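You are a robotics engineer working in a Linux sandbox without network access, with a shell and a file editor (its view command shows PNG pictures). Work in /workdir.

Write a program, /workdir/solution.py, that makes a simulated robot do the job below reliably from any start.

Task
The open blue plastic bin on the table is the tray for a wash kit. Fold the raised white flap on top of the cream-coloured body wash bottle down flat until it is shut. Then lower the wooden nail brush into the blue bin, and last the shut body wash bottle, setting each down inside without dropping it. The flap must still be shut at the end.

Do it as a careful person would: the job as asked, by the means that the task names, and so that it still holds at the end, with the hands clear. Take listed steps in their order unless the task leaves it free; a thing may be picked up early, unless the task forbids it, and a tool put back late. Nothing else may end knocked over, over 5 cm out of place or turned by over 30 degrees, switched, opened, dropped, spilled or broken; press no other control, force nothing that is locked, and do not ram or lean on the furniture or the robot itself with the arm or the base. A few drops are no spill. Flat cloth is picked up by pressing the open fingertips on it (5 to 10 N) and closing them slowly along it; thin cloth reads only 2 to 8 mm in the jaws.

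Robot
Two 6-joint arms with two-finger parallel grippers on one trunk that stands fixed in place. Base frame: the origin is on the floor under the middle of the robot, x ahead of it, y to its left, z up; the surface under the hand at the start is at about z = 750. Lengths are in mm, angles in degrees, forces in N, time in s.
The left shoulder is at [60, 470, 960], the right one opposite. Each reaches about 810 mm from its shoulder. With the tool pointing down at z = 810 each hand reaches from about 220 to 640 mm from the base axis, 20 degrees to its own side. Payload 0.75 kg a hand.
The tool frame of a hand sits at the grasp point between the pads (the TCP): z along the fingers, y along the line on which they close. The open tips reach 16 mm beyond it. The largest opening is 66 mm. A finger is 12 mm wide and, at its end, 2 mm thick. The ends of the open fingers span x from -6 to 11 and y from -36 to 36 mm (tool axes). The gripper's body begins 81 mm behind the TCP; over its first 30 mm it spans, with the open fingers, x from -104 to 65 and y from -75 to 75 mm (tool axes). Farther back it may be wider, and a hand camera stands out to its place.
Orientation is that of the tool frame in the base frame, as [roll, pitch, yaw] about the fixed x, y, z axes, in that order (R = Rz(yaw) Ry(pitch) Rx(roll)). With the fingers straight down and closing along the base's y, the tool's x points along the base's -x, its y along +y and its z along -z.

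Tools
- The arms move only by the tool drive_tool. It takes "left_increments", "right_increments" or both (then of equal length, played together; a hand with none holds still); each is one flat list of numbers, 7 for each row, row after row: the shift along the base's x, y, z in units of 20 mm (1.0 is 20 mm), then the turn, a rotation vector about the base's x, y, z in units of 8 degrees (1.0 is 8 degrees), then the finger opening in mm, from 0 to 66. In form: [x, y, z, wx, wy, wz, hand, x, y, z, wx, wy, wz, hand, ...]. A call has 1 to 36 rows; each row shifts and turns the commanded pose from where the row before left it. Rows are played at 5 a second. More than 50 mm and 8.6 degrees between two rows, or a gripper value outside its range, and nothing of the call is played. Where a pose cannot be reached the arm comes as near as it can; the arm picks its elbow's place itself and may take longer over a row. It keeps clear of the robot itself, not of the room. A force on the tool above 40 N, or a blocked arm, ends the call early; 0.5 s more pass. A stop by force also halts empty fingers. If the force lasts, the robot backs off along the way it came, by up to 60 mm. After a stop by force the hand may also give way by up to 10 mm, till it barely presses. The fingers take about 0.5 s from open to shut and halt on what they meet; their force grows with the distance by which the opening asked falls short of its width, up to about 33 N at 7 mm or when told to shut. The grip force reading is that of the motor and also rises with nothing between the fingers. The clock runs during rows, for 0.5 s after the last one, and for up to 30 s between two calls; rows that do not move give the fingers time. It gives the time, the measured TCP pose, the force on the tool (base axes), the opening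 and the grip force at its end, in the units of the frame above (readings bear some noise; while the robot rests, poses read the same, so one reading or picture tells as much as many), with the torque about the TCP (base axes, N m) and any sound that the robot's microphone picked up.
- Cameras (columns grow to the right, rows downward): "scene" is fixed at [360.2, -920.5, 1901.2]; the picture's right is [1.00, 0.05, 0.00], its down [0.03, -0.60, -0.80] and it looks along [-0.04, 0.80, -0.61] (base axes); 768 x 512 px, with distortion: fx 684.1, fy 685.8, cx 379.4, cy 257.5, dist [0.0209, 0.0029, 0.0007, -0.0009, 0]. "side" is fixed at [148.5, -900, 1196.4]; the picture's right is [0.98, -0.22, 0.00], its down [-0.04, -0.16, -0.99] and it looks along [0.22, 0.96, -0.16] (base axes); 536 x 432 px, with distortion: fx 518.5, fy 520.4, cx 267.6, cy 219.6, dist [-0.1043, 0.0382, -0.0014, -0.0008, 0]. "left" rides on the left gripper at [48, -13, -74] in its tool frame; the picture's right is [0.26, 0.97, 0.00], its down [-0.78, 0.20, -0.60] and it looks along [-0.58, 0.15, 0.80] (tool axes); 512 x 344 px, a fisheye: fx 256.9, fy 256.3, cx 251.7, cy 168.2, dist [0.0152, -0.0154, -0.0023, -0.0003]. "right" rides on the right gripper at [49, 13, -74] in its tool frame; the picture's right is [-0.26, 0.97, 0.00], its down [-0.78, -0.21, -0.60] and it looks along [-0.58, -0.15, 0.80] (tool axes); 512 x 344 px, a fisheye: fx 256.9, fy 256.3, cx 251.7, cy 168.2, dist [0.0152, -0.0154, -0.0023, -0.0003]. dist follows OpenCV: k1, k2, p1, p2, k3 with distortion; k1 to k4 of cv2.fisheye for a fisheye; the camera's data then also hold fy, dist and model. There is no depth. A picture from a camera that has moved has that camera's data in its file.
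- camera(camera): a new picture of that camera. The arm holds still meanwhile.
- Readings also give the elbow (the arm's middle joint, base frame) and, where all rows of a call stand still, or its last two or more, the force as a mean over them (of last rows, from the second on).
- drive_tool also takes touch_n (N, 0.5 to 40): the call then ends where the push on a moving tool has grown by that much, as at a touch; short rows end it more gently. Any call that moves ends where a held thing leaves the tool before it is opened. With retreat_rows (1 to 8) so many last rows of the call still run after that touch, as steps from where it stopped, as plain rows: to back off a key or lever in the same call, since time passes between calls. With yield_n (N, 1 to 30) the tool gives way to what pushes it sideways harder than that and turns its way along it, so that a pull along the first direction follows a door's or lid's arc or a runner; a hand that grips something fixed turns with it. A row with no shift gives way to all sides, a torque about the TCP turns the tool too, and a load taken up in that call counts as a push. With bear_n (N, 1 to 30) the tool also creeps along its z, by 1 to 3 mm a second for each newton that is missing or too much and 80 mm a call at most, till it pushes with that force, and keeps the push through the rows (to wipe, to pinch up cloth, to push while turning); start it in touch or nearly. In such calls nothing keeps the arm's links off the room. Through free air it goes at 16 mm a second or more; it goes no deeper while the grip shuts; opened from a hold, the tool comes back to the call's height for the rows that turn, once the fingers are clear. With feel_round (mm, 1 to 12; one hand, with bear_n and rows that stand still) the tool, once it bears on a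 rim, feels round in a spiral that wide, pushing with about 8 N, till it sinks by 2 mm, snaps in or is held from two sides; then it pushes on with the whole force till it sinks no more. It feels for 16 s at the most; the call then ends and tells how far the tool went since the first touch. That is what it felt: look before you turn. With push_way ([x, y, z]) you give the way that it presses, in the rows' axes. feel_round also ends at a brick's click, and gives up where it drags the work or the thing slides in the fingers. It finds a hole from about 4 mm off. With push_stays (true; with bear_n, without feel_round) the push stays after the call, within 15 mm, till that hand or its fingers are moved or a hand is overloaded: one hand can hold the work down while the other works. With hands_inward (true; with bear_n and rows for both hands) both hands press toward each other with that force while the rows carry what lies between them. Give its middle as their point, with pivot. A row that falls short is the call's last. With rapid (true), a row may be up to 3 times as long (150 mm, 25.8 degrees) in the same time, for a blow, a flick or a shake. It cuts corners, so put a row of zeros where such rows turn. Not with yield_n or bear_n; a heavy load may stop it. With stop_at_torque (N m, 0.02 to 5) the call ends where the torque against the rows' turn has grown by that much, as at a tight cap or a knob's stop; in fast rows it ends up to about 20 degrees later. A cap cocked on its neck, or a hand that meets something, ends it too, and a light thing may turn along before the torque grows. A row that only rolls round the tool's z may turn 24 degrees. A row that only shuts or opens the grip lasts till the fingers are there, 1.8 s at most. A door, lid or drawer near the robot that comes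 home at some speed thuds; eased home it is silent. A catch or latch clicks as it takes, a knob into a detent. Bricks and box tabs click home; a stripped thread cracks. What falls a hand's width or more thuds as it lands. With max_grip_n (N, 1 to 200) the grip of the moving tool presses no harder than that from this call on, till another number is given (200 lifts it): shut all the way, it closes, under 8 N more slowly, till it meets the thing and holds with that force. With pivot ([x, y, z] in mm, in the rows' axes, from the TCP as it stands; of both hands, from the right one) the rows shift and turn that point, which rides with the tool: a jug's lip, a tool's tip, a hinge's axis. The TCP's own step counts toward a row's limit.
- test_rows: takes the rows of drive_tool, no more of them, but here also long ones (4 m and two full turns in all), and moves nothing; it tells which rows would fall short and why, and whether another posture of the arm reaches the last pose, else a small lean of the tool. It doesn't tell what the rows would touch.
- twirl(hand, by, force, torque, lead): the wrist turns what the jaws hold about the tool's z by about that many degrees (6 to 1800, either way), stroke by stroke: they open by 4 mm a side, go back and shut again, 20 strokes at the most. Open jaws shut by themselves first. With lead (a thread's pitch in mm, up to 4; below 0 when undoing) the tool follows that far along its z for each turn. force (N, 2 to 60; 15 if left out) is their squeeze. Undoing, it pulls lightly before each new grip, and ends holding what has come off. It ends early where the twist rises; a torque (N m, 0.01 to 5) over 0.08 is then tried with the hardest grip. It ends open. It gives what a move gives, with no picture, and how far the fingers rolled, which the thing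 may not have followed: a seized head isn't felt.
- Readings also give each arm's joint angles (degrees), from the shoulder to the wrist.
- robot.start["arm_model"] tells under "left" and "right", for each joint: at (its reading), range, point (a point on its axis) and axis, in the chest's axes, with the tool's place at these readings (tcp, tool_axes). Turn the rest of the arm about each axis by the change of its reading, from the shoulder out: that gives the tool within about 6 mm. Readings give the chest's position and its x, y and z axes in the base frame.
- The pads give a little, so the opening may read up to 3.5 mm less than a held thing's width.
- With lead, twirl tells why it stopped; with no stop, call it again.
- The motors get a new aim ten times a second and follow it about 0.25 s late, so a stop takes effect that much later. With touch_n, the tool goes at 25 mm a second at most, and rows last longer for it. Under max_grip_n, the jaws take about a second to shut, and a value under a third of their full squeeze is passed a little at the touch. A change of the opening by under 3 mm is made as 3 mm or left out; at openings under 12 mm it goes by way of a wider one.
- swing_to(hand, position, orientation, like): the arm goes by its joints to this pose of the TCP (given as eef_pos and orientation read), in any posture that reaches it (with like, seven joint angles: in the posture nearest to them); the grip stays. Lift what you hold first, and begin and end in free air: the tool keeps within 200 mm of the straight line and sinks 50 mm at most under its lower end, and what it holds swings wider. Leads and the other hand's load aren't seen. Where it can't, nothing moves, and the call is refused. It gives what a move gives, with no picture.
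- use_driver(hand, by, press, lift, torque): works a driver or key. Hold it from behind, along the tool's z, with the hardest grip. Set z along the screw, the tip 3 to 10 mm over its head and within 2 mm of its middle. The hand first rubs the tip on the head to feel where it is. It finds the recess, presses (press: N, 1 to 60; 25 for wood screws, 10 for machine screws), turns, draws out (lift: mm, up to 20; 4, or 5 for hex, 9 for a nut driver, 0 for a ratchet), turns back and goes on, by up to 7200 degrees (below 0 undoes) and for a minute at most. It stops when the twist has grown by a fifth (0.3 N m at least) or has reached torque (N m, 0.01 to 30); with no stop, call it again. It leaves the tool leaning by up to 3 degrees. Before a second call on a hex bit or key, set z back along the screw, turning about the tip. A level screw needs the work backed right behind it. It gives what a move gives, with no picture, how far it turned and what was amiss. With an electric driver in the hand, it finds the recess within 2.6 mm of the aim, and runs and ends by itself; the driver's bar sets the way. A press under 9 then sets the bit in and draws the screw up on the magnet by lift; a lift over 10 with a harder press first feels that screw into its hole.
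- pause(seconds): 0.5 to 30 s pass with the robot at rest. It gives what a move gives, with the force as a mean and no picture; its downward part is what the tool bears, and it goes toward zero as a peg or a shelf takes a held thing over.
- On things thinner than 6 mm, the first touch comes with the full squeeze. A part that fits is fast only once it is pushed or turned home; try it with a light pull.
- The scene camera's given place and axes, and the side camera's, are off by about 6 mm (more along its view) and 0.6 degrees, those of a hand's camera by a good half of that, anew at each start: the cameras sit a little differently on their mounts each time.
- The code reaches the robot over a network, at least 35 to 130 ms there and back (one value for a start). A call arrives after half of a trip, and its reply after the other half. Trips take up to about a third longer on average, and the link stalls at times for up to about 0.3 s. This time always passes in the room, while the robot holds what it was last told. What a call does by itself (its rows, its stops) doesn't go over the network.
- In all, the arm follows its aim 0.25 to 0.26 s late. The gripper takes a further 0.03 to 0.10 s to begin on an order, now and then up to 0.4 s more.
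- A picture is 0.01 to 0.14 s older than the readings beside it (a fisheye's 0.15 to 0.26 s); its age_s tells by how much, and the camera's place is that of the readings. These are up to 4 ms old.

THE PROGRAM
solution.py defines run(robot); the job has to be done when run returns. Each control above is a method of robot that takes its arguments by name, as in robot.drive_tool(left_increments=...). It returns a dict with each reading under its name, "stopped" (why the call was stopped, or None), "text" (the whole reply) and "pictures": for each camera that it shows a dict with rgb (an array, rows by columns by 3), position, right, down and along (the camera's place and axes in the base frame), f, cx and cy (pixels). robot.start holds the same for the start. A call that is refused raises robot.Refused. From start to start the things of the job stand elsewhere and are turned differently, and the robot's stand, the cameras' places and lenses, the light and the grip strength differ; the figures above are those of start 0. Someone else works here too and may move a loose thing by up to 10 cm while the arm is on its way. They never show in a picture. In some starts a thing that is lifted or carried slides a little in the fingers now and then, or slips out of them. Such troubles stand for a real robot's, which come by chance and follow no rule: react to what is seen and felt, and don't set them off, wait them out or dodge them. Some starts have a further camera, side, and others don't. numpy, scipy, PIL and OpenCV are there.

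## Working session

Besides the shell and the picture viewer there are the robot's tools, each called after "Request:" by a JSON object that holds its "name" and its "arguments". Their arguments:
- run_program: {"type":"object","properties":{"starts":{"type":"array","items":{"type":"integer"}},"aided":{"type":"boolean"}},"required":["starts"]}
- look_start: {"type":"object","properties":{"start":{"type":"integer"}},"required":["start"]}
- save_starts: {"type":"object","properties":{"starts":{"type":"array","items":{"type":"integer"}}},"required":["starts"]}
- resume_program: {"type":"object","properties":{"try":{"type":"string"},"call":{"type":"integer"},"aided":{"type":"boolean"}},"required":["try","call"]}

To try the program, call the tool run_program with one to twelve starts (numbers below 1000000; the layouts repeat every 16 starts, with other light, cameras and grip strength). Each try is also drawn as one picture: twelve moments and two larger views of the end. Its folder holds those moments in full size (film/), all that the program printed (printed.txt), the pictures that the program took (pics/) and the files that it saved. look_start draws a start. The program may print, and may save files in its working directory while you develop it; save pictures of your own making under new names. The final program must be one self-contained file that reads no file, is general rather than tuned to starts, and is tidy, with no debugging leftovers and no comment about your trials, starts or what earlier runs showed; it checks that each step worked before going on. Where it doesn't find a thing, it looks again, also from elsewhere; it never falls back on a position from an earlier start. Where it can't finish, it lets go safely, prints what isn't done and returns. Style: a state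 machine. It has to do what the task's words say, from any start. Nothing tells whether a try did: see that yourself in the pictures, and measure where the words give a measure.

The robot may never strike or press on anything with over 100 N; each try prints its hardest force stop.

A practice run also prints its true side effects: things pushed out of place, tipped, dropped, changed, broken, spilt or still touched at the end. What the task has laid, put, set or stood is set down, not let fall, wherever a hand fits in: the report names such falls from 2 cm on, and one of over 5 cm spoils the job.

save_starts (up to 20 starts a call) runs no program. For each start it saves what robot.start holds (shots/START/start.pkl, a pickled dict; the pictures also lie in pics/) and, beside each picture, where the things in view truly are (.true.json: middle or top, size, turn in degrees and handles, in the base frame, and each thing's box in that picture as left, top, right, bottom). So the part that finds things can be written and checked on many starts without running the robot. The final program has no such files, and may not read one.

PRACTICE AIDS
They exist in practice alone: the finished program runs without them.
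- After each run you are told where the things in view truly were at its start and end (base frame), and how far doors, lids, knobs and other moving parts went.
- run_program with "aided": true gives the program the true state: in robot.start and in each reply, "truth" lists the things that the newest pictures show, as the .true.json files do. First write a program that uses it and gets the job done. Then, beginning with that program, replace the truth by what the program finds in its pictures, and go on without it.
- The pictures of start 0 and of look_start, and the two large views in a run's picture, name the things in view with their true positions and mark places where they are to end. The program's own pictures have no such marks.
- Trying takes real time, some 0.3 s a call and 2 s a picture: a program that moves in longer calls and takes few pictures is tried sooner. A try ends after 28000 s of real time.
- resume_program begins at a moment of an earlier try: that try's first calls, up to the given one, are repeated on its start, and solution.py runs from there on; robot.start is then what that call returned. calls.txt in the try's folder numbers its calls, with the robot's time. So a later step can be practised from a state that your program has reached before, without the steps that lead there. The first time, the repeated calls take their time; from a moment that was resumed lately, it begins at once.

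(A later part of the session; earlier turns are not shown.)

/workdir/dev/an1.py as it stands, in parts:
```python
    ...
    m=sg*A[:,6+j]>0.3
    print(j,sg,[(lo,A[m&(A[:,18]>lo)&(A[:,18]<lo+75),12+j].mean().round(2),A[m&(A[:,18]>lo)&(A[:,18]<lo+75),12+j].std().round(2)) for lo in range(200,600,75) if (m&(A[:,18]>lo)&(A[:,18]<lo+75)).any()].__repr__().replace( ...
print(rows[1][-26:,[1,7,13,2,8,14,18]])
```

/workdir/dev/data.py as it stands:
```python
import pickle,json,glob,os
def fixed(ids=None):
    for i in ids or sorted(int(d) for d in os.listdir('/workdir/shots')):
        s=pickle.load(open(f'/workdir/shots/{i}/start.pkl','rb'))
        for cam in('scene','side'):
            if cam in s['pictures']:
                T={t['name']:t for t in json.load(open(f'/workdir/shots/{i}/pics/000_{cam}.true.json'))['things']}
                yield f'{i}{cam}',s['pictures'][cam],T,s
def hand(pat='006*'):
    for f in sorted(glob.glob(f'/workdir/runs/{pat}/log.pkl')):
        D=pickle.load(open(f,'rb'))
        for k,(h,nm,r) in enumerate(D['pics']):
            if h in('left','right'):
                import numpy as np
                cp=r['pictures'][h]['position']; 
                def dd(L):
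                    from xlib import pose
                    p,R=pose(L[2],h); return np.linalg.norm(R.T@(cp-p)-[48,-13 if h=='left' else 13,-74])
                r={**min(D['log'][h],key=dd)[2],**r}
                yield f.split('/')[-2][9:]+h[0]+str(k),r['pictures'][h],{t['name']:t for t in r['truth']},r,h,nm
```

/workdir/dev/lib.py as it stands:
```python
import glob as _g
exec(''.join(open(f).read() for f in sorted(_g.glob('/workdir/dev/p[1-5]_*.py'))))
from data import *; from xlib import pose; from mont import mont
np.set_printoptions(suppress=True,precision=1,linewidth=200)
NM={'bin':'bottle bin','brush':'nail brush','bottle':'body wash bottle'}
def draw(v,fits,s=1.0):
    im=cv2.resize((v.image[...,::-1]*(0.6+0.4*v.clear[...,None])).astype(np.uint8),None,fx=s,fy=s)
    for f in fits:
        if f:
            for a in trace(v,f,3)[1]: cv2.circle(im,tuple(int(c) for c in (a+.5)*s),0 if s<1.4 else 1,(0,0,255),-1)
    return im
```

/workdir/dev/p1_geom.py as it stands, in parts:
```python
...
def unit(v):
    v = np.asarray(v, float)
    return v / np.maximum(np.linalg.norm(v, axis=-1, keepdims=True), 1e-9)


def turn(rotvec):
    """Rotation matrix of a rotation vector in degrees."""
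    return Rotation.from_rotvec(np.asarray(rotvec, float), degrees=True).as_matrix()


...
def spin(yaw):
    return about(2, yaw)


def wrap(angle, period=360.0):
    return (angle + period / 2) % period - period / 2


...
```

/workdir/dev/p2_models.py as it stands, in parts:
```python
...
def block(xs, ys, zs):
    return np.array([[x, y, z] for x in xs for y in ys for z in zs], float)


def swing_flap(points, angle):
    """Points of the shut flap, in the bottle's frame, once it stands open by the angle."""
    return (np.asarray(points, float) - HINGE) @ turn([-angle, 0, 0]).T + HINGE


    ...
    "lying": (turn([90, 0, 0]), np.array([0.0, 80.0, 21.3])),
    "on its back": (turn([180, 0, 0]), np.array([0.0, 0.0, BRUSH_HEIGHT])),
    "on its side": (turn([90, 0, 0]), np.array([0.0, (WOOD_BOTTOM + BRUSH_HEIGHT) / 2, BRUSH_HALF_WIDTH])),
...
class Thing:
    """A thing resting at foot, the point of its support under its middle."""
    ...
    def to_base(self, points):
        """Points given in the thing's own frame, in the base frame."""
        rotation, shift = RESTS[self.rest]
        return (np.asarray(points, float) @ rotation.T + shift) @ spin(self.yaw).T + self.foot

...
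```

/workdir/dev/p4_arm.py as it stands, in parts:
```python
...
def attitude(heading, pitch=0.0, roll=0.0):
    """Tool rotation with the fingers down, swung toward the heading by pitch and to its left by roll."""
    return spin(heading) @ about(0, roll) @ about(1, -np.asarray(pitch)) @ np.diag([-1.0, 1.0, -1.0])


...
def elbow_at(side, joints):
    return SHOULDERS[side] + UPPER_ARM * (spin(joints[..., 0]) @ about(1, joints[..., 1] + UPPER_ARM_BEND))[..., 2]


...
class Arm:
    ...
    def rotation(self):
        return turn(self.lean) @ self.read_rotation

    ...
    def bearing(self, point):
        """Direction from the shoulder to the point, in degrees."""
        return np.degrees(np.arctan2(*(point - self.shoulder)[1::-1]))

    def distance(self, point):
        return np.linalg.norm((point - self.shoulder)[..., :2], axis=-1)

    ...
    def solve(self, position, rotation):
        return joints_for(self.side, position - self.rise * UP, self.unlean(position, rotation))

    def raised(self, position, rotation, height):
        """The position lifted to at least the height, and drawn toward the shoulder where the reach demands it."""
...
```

```bash
cd /workdir/dev; cat > p5_plan.py <<'E'


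# ---------------------------------------------------------------- choosing poses

# Where the hand's camera sits in the tool frame, and the line of sight through the free part of its picture.
CAMERA_SEATS = {"left": np.array([48.0, -13.0, -74.0]), "right": np.array([49.0, 13.0, -74.0])}
SIGHT_LINES = {"left": unit([-0.29, 0.08, 0.95]), "right": unit([-0.29, -0.08, 0.95])}
TIP_LENGTH, BACK_OFF = 16.0, 65.0
FREE_HEIGHT = TABLE_Z + 265.0
UNFIT = 45.0  # a plan that costs more is out of reach or too tight


def edge_points(xs, ys, zs, spacing=16.0):
    """Points along the edges of a box."""
    axes = [np.linspace(low, high, int(np.ceil((high - low) / spacing)) + 1) for low, high in (xs, ys, zs)]
    points = block(*axes)
    return points[((points == [xs[0], ys[0], zs[0]]) | (points == [xs[1], ys[1], zs[1]])).sum(1) >= 2]


def body_points(side):
    """The gripper's rail, cameras and motor, in the tool frame."""
    seat = CAMERA_SEATS[side][1]
    return np.vstack([edge_points((-28, 30), (-75, 75), (-100, -75), 25.0),
                      edge_points((40, 65), (seat - 12, seat + 12), (-95, -65), 30.0),
                      edge_points((-108, -50), (-27, 27), (-140, -100), 20.0),
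                      edge_points((-30, 30), (-30, 30), (-215, -120), 32.0)])


BODY_POINTS = {side: body_points(side) for side in SHOULDERS}
FINGER_POINTS = np.vstack([block((-half_x, half_x), (-half_y, half_y), (z,))
                           for z, half_x, half_y in ((16, 7, 36), (-4, 13, 44), (-24, 20, 52), (-45, 27, 60), (-60, 31, 61))])


def posed(points, positions, rotations):
    """Points of the tool frame in the base frame, for each of many poses."""
    return positions[:, None] + points @ np.swapaxes(rotations, 1, 2)


def prisms(thing, entered=False):
    """The thing as upright boxes: x, y, yaw, half sizes and top. A bin to be entered is a pit between thick walls."""
    if thing.name == "bin" and entered:
        x, y, far = BIN_HALF_WIDTH - 3, BIN_HALF_LENGTH - 3, 300.0
        gate = BIN_HALF_WIDTH - BIN_LIP
        boxes = [((x, far), (-far, far), BIN_HEIGHT), ((-far, -x), (-far, far), BIN_HEIGHT),
                 ((-far, far), (y, far), BIN_HEIGHT), ((-far, far), (-far, -y), BIN_LOW_END),
                 ((gate, far), (-far, -y), BIN_HEIGHT), ((-far, -gate), (-far, -y), BIN_HEIGHT)]
    else:
        parts = replace(thing, foot=np.zeros(3), yaw=0.0).parts()
        groups = [parts[:-3], parts[-3:]] if thing.name == "bottle" else [parts]
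        boxes = [(*zip(points.min(0)[:2], points.max(0)[:2]), points[:, 2].max()) for points in map(np.vstack, groups)]
    return [[*(thing.foot + spin(thing.yaw) @ [np.mean(xs), np.mean(ys), 0])[:2], thing.yaw,
             np.ptp(xs) / 2, np.ptp(ys) / 2, thing.foot[2] + top] for xs, ys, top in boxes]


def obstacles_of(things, entered=False):
    """Upright boxes for the things and for the feet of the robot's arms."""
    feet = [[*shoulder[:2], 0, 70, 70, shoulder[2]] for shoulder in SHOULDERS.values()]
    return np.array(feet + [prism for thing in things for prism in prisms(thing, entered)], np.float32)


def clearance(clouds, obstacles):
    """The least gap between each cloud of points and the obstacles; below zero where they overlap."""
    x, y, z = np.moveaxis(clouds.astype(np.float32), -1, 0).copy()
    least = np.full(len(clouds), np.inf)
    for centre_x, centre_y, yaw, half_x, half_y, top in obstacles:
        cos, sin = np.cos(np.radians(yaw)), np.sin(np.radians(yaw))
        across = np.abs((x - centre_x) * cos + (y - centre_y) * sin) - half_x
        along = np.abs((y - centre_y) * cos - (x - centre_x) * sin) - half_y
        least = np.minimum(least, np.maximum(np.maximum(across, along), z - top).min(-1))
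    return least


def over(value, limit, scale):
    """A cost that grows once the value passes the limit."""
    return (np.maximum(value - limit, 0) / scale) ** 2


def under(value, limit, scale):
    return over(limit, value, scale)


def reach_cost(arm, positions, rotations):
    """Cost of the postures for tool poses: mild for a long reach or a twisted wrist, steep past the limits."""
    joints, stretch = arm.solve(positions, rotations)
    cost = over(stretch, 555, 25) + (joints[:, 3] / 50) ** 2 + (joints[:, 5] / 250) ** 2
    limits = over(joints, JOINT_RANGES[:, 1], 0.5) + under(joints, JOINT_RANGES[:, 0], 0.5)
    return cost + over(np.abs(joints[:, 5]), 145, 20) + over(stretch, FULL_STRETCH - 4, 1.0) + limits.sum(1)


def room_cost(arm, positions, rotations, obstacles, height, load=None):
    """Cost of tight room for the arm and its load, at the poses and on the way up from them to the height."""
    body = posed(BODY_POINTS[arm.side], positions, rotations)
    wrists, elbows = positions - HAND * rotations[..., 2], elbow_at(arm.side, arm.solve(positions, rotations)[0])
    forearms = np.linspace(wrists, (wrists + elbows) / 2, 7, axis=1) - 28 * UP
    clouds = [posed(FINGER_POINTS, positions, rotations), body, forearms]
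    clouds = np.concatenate(clouds + ([] if load is None else [posed(load, positions, rotations)]), 1)
    gaps = clearance(clouds, obstacles)
    for share in (0.25, 0.5, 0.75, 1.0):
        way = arm.raised(positions, rotations, positions[:, 2] + share * (height - positions[:, 2])) - positions
        drawn = np.linalg.norm(way[:, :2], axis=1) > 1
        gaps[drawn] = np.minimum(gaps[drawn], clearance(clouds[drawn] + way[drawn, None], obstacles))
    joints = arm.solve(positions + way, rotations)[0]
    cost = under(gaps, 26, 7) + under(gaps, 7, 1.0) + over(joints[:, 4], JOINT_RANGES[4, 1], 0.5)
    return cost + under(body[..., 2].min(1), TABLE_Z + 95, 20) + over(np.abs(body[..., 1]).max(1), 570, 25)


def minimise(cost, ranges, guess=None):
    """The least costly values within the ranges, and that cost: random trials, narrowed round the best ones."""
    random = np.random.default_rng(0)
    low, high = np.array(ranges, float).T
    points = random.uniform(low, high, (300 * len(low), len(low))) if guess is None else np.clip([guess], low, high)
    costs = cost(points)
    for keep, spread in zip(np.geomspace(40, 2, 16).astype(int), np.geomspace(0.15, 0.006, 16)):
        best = np.argsort(costs)[:keep]
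        steps = random.normal(size=(400 // len(best), len(best), len(low))) * spread * np.minimum(high - low, 120)
        trials = np.clip(points[best] + steps * (random.random(steps.shape) < 0.6), low, high)
        scores = np.vstack([cost(trials.reshape(-1, len(low))).reshape(len(trials), -1), costs[best]])
        trials = np.concatenate([trials, points[None, best]])
        points, costs = trials[scores.argmin(0), np.arange(len(best))], scores.min(0)
    return points[np.argmin(costs)], float(costs.min())


def look_pose(arm, target, distance, lowest, wish=None):
    """A tool pose, above lowest, from which the camera sees the target well; near to the wished rotation."""
    wish = attitude(arm.bearing(target)) if wish is None else wish

    def poses(values):
        rotations = turn(values[:, :3] * [1, 1, 0]) @ spin(values[:, 2]) @ wish
        sights = CAMERA_SEATS[arm.side] + (distance + values[:, 3:]) * SIGHT_LINES[arm.side]
        return target - (rotations @ sights[..., None])[..., 0], rotations

    def cost(values):
        positions, rotations = poses(values)
        return (((values / [25, 25, 25, 70]) ** 2).sum(1) + reach_cost(arm, positions, rotations)
                + under(positions[:, 2], lowest, 2) + over(np.abs(positions[:, 1]), 500, 40))

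    values, _ = minimise(cost, [(-60, 60), (-60, 60), (-180, 180), (0, 300)])
    positions, rotations = poses(values[None])
    return positions[0], rotations[0]


def sweep_poses(bottle, angles, stance):
    """Tool poses at which the tip of the finger behind the flap carries it along, for the flap's angles.

    A stance is a half turn of the hand (0 or 1), its pitch, and how far its fingers point to the bottle's front.
    """
    flip, pitch, roll = np.asarray(stance).T
    sign = np.where(flip > 0.5, -1.0, 1.0)
    rotations = attitude(bottle.yaw + 90 * (1 - sign), pitch, -sign * roll)
    behind = sign[..., None] * rotations[..., 1] * WIDE_OPEN / 2 + TIP_LENGTH * rotations[..., 2]
    poses = []
    for angle in angles:
        # While the flap leans back the pad meets its top edge; from there on the tip bears on its face.
        edge = swing_flap([0, -CAP_RADIUS, FLAP_TOP], angle) - 11 * UP
        tip = edge if angle > 90 else swing_flap([0, -8, FLAP_TOP], angle)
        poses.append((bottle.to_base(tip) - behind, rotations))
    return poses


def plan_sweep(arm, bottle, others):
    """The least costly stance for folding the flap, and its cost."""
    obstacles = obstacles_of(others)

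    def cost(stances):
        poses = sweep_poses(bottle, (135, 80, 10), stances)
        reach = np.max([reach_cost(arm, positions + 10 * UP, rotations) for positions, rotations in poses], 0)
        leaning = (stances[:, 1] / 20) ** 2 + (stances[:, 2] / np.where(stances[:, 2] < 0, 3, 14)) ** 2
        return reach + leaning + room_cost(arm, *poses[0], obstacles, FREE_HEIGHT)

    return minimise(cost, [(0, 1), (-40, 40), (-7, 30)])


class Transfer:
    """Costs and poses for one arm that takes a thing to a site: the bin, or a spot on the table.

    A grip is the hand's heading on the thing, its pitch, its offset along that heading, and its roll.
    A drop is the thing's place and yaw in the site's frame, and the hand's roll and added pitch there.
    """

    def __init__(self, arm, thing, others, site):
        self.arm, self.thing, self.others, self.site = arm, thing, others, site
        brush, in_bin = thing.name == "brush", site.name == "bin"
        self.grip_ranges = [(-90, 270), (-10, 45), (-10, 26), (-30, 30)] if brush else [(-90, 270), (0, 70), (0, 0), (0, 0)]
        self.drop_ranges = ([(-30, 30), (-75, 75)] if in_bin else [(0, 0), (0, 0)]) + [(-90, 270)] + \
                           ([(-35, 35), (-15, 15)] if brush else [(0, 0), (0, 0)])
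        self.floor = site.foot[2] + (BIN_FLOOR if in_bin else 0.0)
        points = np.vstack(replace(thing, foot=np.zeros(3), yaw=0.0).parts())
        low, high = points.min(0), points.max(0)
        self.outline = edge_points((low[0], high[0]), (low[1], high[1]), (0, min(high[2], 120.0)), 48.0)
        self.grip_height = CAP_BOTTOM + 10 if not brush else 21.0 if thing.rest == "on its back" else 31.0
        tops = [prism[5] for other in others for prism in prisms(other)] + [TABLE_Z + BIN_HEIGHT]
        self.height = max(tops) + self.grip_height + (45 if brush else 28)
        self.around_pick, self.around_site = obstacles_of(others), obstacles_of(others, in_bin)

    def hold(self, grips):
        """The hand's heading and place in the thing's level frame."""
        headings = 180 * np.round(grips[:, 0] / 180) if self.thing.name == "brush" else grips[:, 0]
        return headings, spin(headings)[..., 0] * grips[:, 2:3] + self.grip_height * UP

    def pick_poses(self, grips):
        headings, places = self.hold(grips)
        thing = self.thing
        return thing.foot + places @ spin(thing.yaw).T, attitude(thing.yaw + headings, grips[:, 1], grips[:, 3])

    def in_hand(self, points, grips):
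        """Points of the thing's level frame in the tool frame, for each grip."""
        headings, places = self.hold(grips)
        return (points - places[:, None]) @ attitude(headings, grips[:, 1])

    def drop_poses(self, grips, drops):
        headings = self.site.yaw + drops[:, 2] + self.hold(grips)[0]
        rotations = attitude(headings, grips[:, 1] + drops[:, 4], drops[:, 3])
        hanging = self.in_hand(self.outline, grips) @ np.swapaxes(rotations, 1, 2)
        positions = self.site.to_base(drops[:, :3] * [1, 1, 0]) - hanging.mean(1)
        positions[:, 2] = self.floor - hanging[..., 2].min(1)
        return positions, rotations

    def dropped(self, drop):
        """The thing as it will rest."""
        foot = self.site.to_base([*drop[:2], self.floor - self.site.foot[2]])
        return replace(self.thing, foot=foot, yaw=wrap(self.site.yaw + drop[2]))

    def pick_cost(self, grips):
        positions, rotations = self.pick_poses(grips)
        heading, pitch, offset, roll = grips.T
        cost = (pitch / 30) ** 2 + (offset / 24) ** 2 + (roll / 11) ** 2 + reach_cost(self.arm, positions, rotations)
        if self.thing.name == "bottle":
            cost += 1.5 * np.sin(np.radians(heading)) ** 2
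        before = positions - BACK_OFF * rotations[..., 2]
        return cost + np.maximum(room_cost(self.arm, positions, rotations, self.around_pick, self.height),
                                 room_cost(self.arm, before, rotations, self.around_pick, FREE_HEIGHT))

    def drop_cost(self, grips, drops):
        positions, rotations = self.drop_poses(grips, drops)
        cost = (drops[:, 3] / 16) ** 2 + (drops[:, 4] / 7) ** 2 + reach_cost(self.arm, positions, rotations)
        if self.site.name == "bin":
            # The brush is best laid toward the bin's low end, and the bottle stood in the other half.
            cost += ((drops[:, 1] + 50) / 60) ** 2 if self.thing.name == "brush" else ((drops[:, 1] - 40) / 90) ** 2
        load = self.in_hand(self.outline, grips)
        return cost + room_cost(self.arm, positions, rotations, self.around_site, self.height, load)

    def plan(self):
        """The best grip and drop, and their cost."""
        values, cost = minimise(lambda v: self.pick_cost(v[:, :4]) + self.drop_cost(v[:, :4], v[:, 4:]),
                                self.grip_ranges + self.drop_ranges)
        return values[:4], values[4:], cost

    def plan_drop(self, grip, guess=None):
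        """The best drop for a given grip, and its cost."""
        return minimise(lambda drops: self.drop_cost(np.tile(grip, (len(drops), 1)), drops), self.drop_ranges, guess)
E
cat > t3.py <<'E'
from lib import *
import time,sys
class Rb: pass
def layout(i):
    s=pickle.load(open(f'/workdir/shots/{i}/start.pkl','rb')); T={}
    for cam in('scene','side'):
        T.update({t['name']:t for t in json.load(open(f'/workdir/shots/{i}/pics/000_{cam}.true.json'))['things']})
    r=Rb(); r.start=s
    return {h:Arm(r,h) for h in SHOULDERS},{n:Thing(n,np.array([*T[m]['centre'][:2],750.]),T[m]['yaw']) for n,m in NM.items()}
def gap(tr,g,d):
    P,R=tr.drop_poses(g[None],d[None]); cl=np.concatenate([posed(np.vstack([FINGER_POINTS,BODY_POINTS[tr.arm.side]]),P,R),posed(tr.in_hand(tr.outline,g[None]),P,R)],1)
    return 'gap %.0f d %.0f/%.0f'%(clearance(cl,tr.around_site)[0],tr.arm.solve(*tr.pick_poses(g[None]))[1][0],tr.arm.solve(P,R)[1][0])
if __name__=='__main__':
  np.set_printoptions(precision=0)
  for i in map(int,sys.argv[1:]):
    arms,th=layout(i)
    print(i,'sweep',[(h,*[np.round(x,1) for x in plan_sweep(a,th['bottle'],[th['bin']])]) for h,a in arms.items()])
    for name in('brush','bottle'):
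        others=[t for n,t in th.items() if n!=name]; res=None
        for h,a in arms.items():
            if a.distance(th['bin'].foot)>800: continue
            tr=Transfer(a,th[name],others,th['bin']); t0=time.time(); g,d,c=tr.plan(); t1=time.time()-t0
            if c>UNFIT and name=='brush':
                v,c2=minimise(lambda v:tr.drop_cost(v[:,:4],v[:,4:])+(v[:,1]/30)**2+(v[:,2]/24)**2,tr.grip_ranges+tr.drop_ranges); g,d=v[:4],v[4:]; print('   ideal',h,'%.1f'%c2,g,d,gap(tr,g,d))
                if c2<UNFIT: res=res or tr.dropped(d)
            else:
                print('  ',name,h,'cost %.1f'%c,g,d,gap(tr,g,d),'t %.1f'%t1); res=res or tr.dropped(d)
        th[name]=res
E
OMP_NUM_THREADS=1 timeout 550 python3 t3.py 0 1 2 3 4 5 6 7 8 9 10 11 12 13 14 15 | sed 's/np.float64//g;s/array//g'
```

```text
0 sweep [('left', ([ 0., -0.,  0.]), (0.0)), ('right', ([ 0., 40., -7.]), (2450.7))]
   brush left cost 2.4 [190.   4.  19.   3.] [ -5. -34.   1.   0.   3.] gap 19 d 560/312 t 0.4
   bottle left cost 0.1 [-1.  0.  0.  0.] [ -6.  49. 225.   0.   0.] gap 26 d 448/287 t 0.4
1 sweep [('left', ([ 0., -0., -0.]), (0.0)), ('right', ([ 1., 29., -0.]), (2.7))]
   brush left cost 2.9 [231.   1.  24.  -8.] [ -1. -30.   2.   0.   5.] gap 21 d 496/284 t 0.3
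   bottle left cost 0.0 [1. 0. 0. 0.] [ -7.  40. 190.   0.   0.] gap 26 d 460/310 t 0.4
2 sweep [('left', ([ 1., 40., -7.]), (10412.9)), ('right', ([ 1., -0.,  0.]), (0.1))]
   brush left cost 17.9 [ 6. 23. 18. 23.] [  9. -19.   0.  -7.  -8.] gap 13 d 586/581 t 0.8
   bottle left cost 6.8 [125.  55.   0.   0.] [ -3.  57. 160.   0.   0.] gap 26 d 578/556 t 0.6
3 sweep [('left', ([0., 1., 7.]), (0.5)), ('right', ([ 0., 27., -0.]), (2.1))]
   brush left cost 4.6 [270.  13.  19.  -2.] [ -4. -25.   0.  -0.  -6.] gap 18 d 580/427 t 0.5
   bottle left cost 0.1 [182.   0.   0.   0.] [-9. 43. -5.  0.  0.] gap 26 d 534/483 t 0.4
4 sweep [('left', ([ 1., -0., -0.]), (0.0)), ('right', ([ 1.,  2., 28.]), (4.9))]
   brush left cost 3.3 [-27.   6.  17.   5.] [  6. -34.   0.  -1.   2.] gap 17 d 576/532 t 0.5
   bottle left cost 0.3 [184.  13.   0.   0.] [  6.  33. 183.   0.   0.] gap 26 d 451/557 t 0.4
5 sweep [('left', ([ 1., -0.,  0.]), (0.1)), ('right', ([ 0., 35., -1.]), (4.0))]
   brush left cost 2.9 [-86.   2.  25.  -4.] [  1. -21.   1.  -1.   5.] gap 21 d 527/485 t 0.4
   bottle left cost 0.3 [183.   6.   0.   0.] [-22.  55. 270.   0.   0.] gap 24 d 446/556 t 0.4
6 sweep [('left', ([ 1., -0., -0.]), (0.0)), ('right', ([  1., -40.,  30.]), (1993.0))]
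   brush left cost 2.4 [-86.   4.  23.  -1.] [  3. -20.   1.   0.   4.] gap 20 d 533/264 t 0.3
   bottle left cost 0.0 [181.   0.   0.   0.] [  8.  48. 185.   0.   0.] gap 26 d 345/353 t 0.3
7 sweep [('left', ([ 1., -0.,  0.]), (0.0)), ('right', ([ 0., 31., 13.]), (3.9))]
   brush left cost 5.2 [260. -10.  18.   4.] [ -0. -39.   4.  -0.  10.] gap 20 d 578/326 t 0.4
   bottle left cost 0.0 [181.   0.   0.   0.] [-17.  41. 103.   0.   0.] gap 26 d 428/294 t 0.3
8 sweep [('left', ([ 0., -0., -0.]), (0.0)), ('right', ([ 1., 28., -0.]), (2.2))]
   brush left cost 2.7 [171.   3.  20.  -0.] [-4.  0.  0.  1.  4.] gap 19 d 546/346 t 0.3
   bottle left cost 0.1 [1. 0. 0. 0.] [ -8.  65. 180.   0.   0.] gap 26 d 434/393 t 0.3
9 sweep [('left', ([0., 0., 0.]), (0.0)), ('right', ([ 1.,  7., -0.]), (0.2))]
   ideal left 13.3 [119.   8.  11. -23.] [  8. -21.  31.  28.   9.] gap 11 d 902/586
   bottle left cost 0.9 [ 4. 27.  0.  0.] [-26.  55. -90.   0.   0.] gap 24 d 419/542 t 0.5
10 sweep [('left', ([ 1., -0., -0.]), (0.0)), ('right', ([ 1.,  5., 30.]), (5.9))]
   brush left cost 2.5 [269.   6.  18.  -2.] [  6. -30. 183.   1.   2.] gap 17 d 561/292 t 0.4
   bottle left cost 0.0 [179.   0.   0.   0.] [ -0.  45. 202.   0.   0.] gap 26 d 464/376 t 0.3
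11 sweep [('left', ([ 0., -0.,  0.]), (0.0)), ('right', ([ 1., 30., -2.]), (4.8))]
   brush left cost 5.0 [203.  -5.  11. -11.] [ -3. -27.  12.   2.   6.] gap 17 d 578/391 t 0.5
   bottle left cost 0.0 [-0.  0.  0.  0.] [ -6.  42. 197.   0.   0.] gap 26 d 481/392 t 0.3
12 sweep [('left', ([  1., -40.,  -7.]), (2926.8)), ('right', ([ 1., -0.,  0.]), (0.0))]
   ideal left 20.4 [153.  34.  26.  12.] [-13.  -6.  19.  22.   7.] gap 8 d 879/586
   brush right cost 17.0 [-22.  21.  23.  -2.] [  6. -16. -25. -23.  10.] gap 12 d 558/586 t 0.6
   bottle left cost 2.6 [41. 35.  0.  0.] [ 12.  68. 180.   0.   0.] gap 24 d 561/545 t 0.5
   bottle right cost 2.3 [-37.  28.   0.   0.] [-14.  70.   0.   0.   0.] gap 23 d 555/542 t 0.4
13 sweep [('left', ([ 0., -0.,  0.]), (0.0)), ('right', ([ 1., 17., -1.]), (1.2))]
   brush left cost 2.3 [227.   4.  23.   1.] [  3. -35. 179.  -2.   4.] gap 20 d 528/381 t 0.4
   bottle left cost 0.0 [-0.  0.  0.  0.] [ 6. 40. 12.  0.  0.] gap 27 d 467/426 t 0.3
14 sweep [('left', ([ 1., -0.,  0.]), (0.0)), ('right', ([ 0., 36., 10.]), (4.4))]
   brush left cost 13.0 [236. -10.  25.  23.] [ 2. -9.  0. -4. 10.] gap 20 d 586/339 t 0.4
   bottle left cost 0.1 [182.   0.   0.   0.] [-1. 56.  0.  0.  0.] gap 26 d 440/310 t 0.3
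15 sweep [('left', ([ 1., -0.,  0.]), (0.0)), ('right', ([  1., -40.,  30.]), (8875.0))]
   brush left cost 9.3 [194.  -9.  17. -19.] [  1. -37. 175.   1.   9.] gap 20 d 586/515 t 0.5
   bottle left cost 0.0 [180.   0.   0.   0.] [23. 42. 91.  0.  0.] gap 26 d 358/460 t 0.3
```

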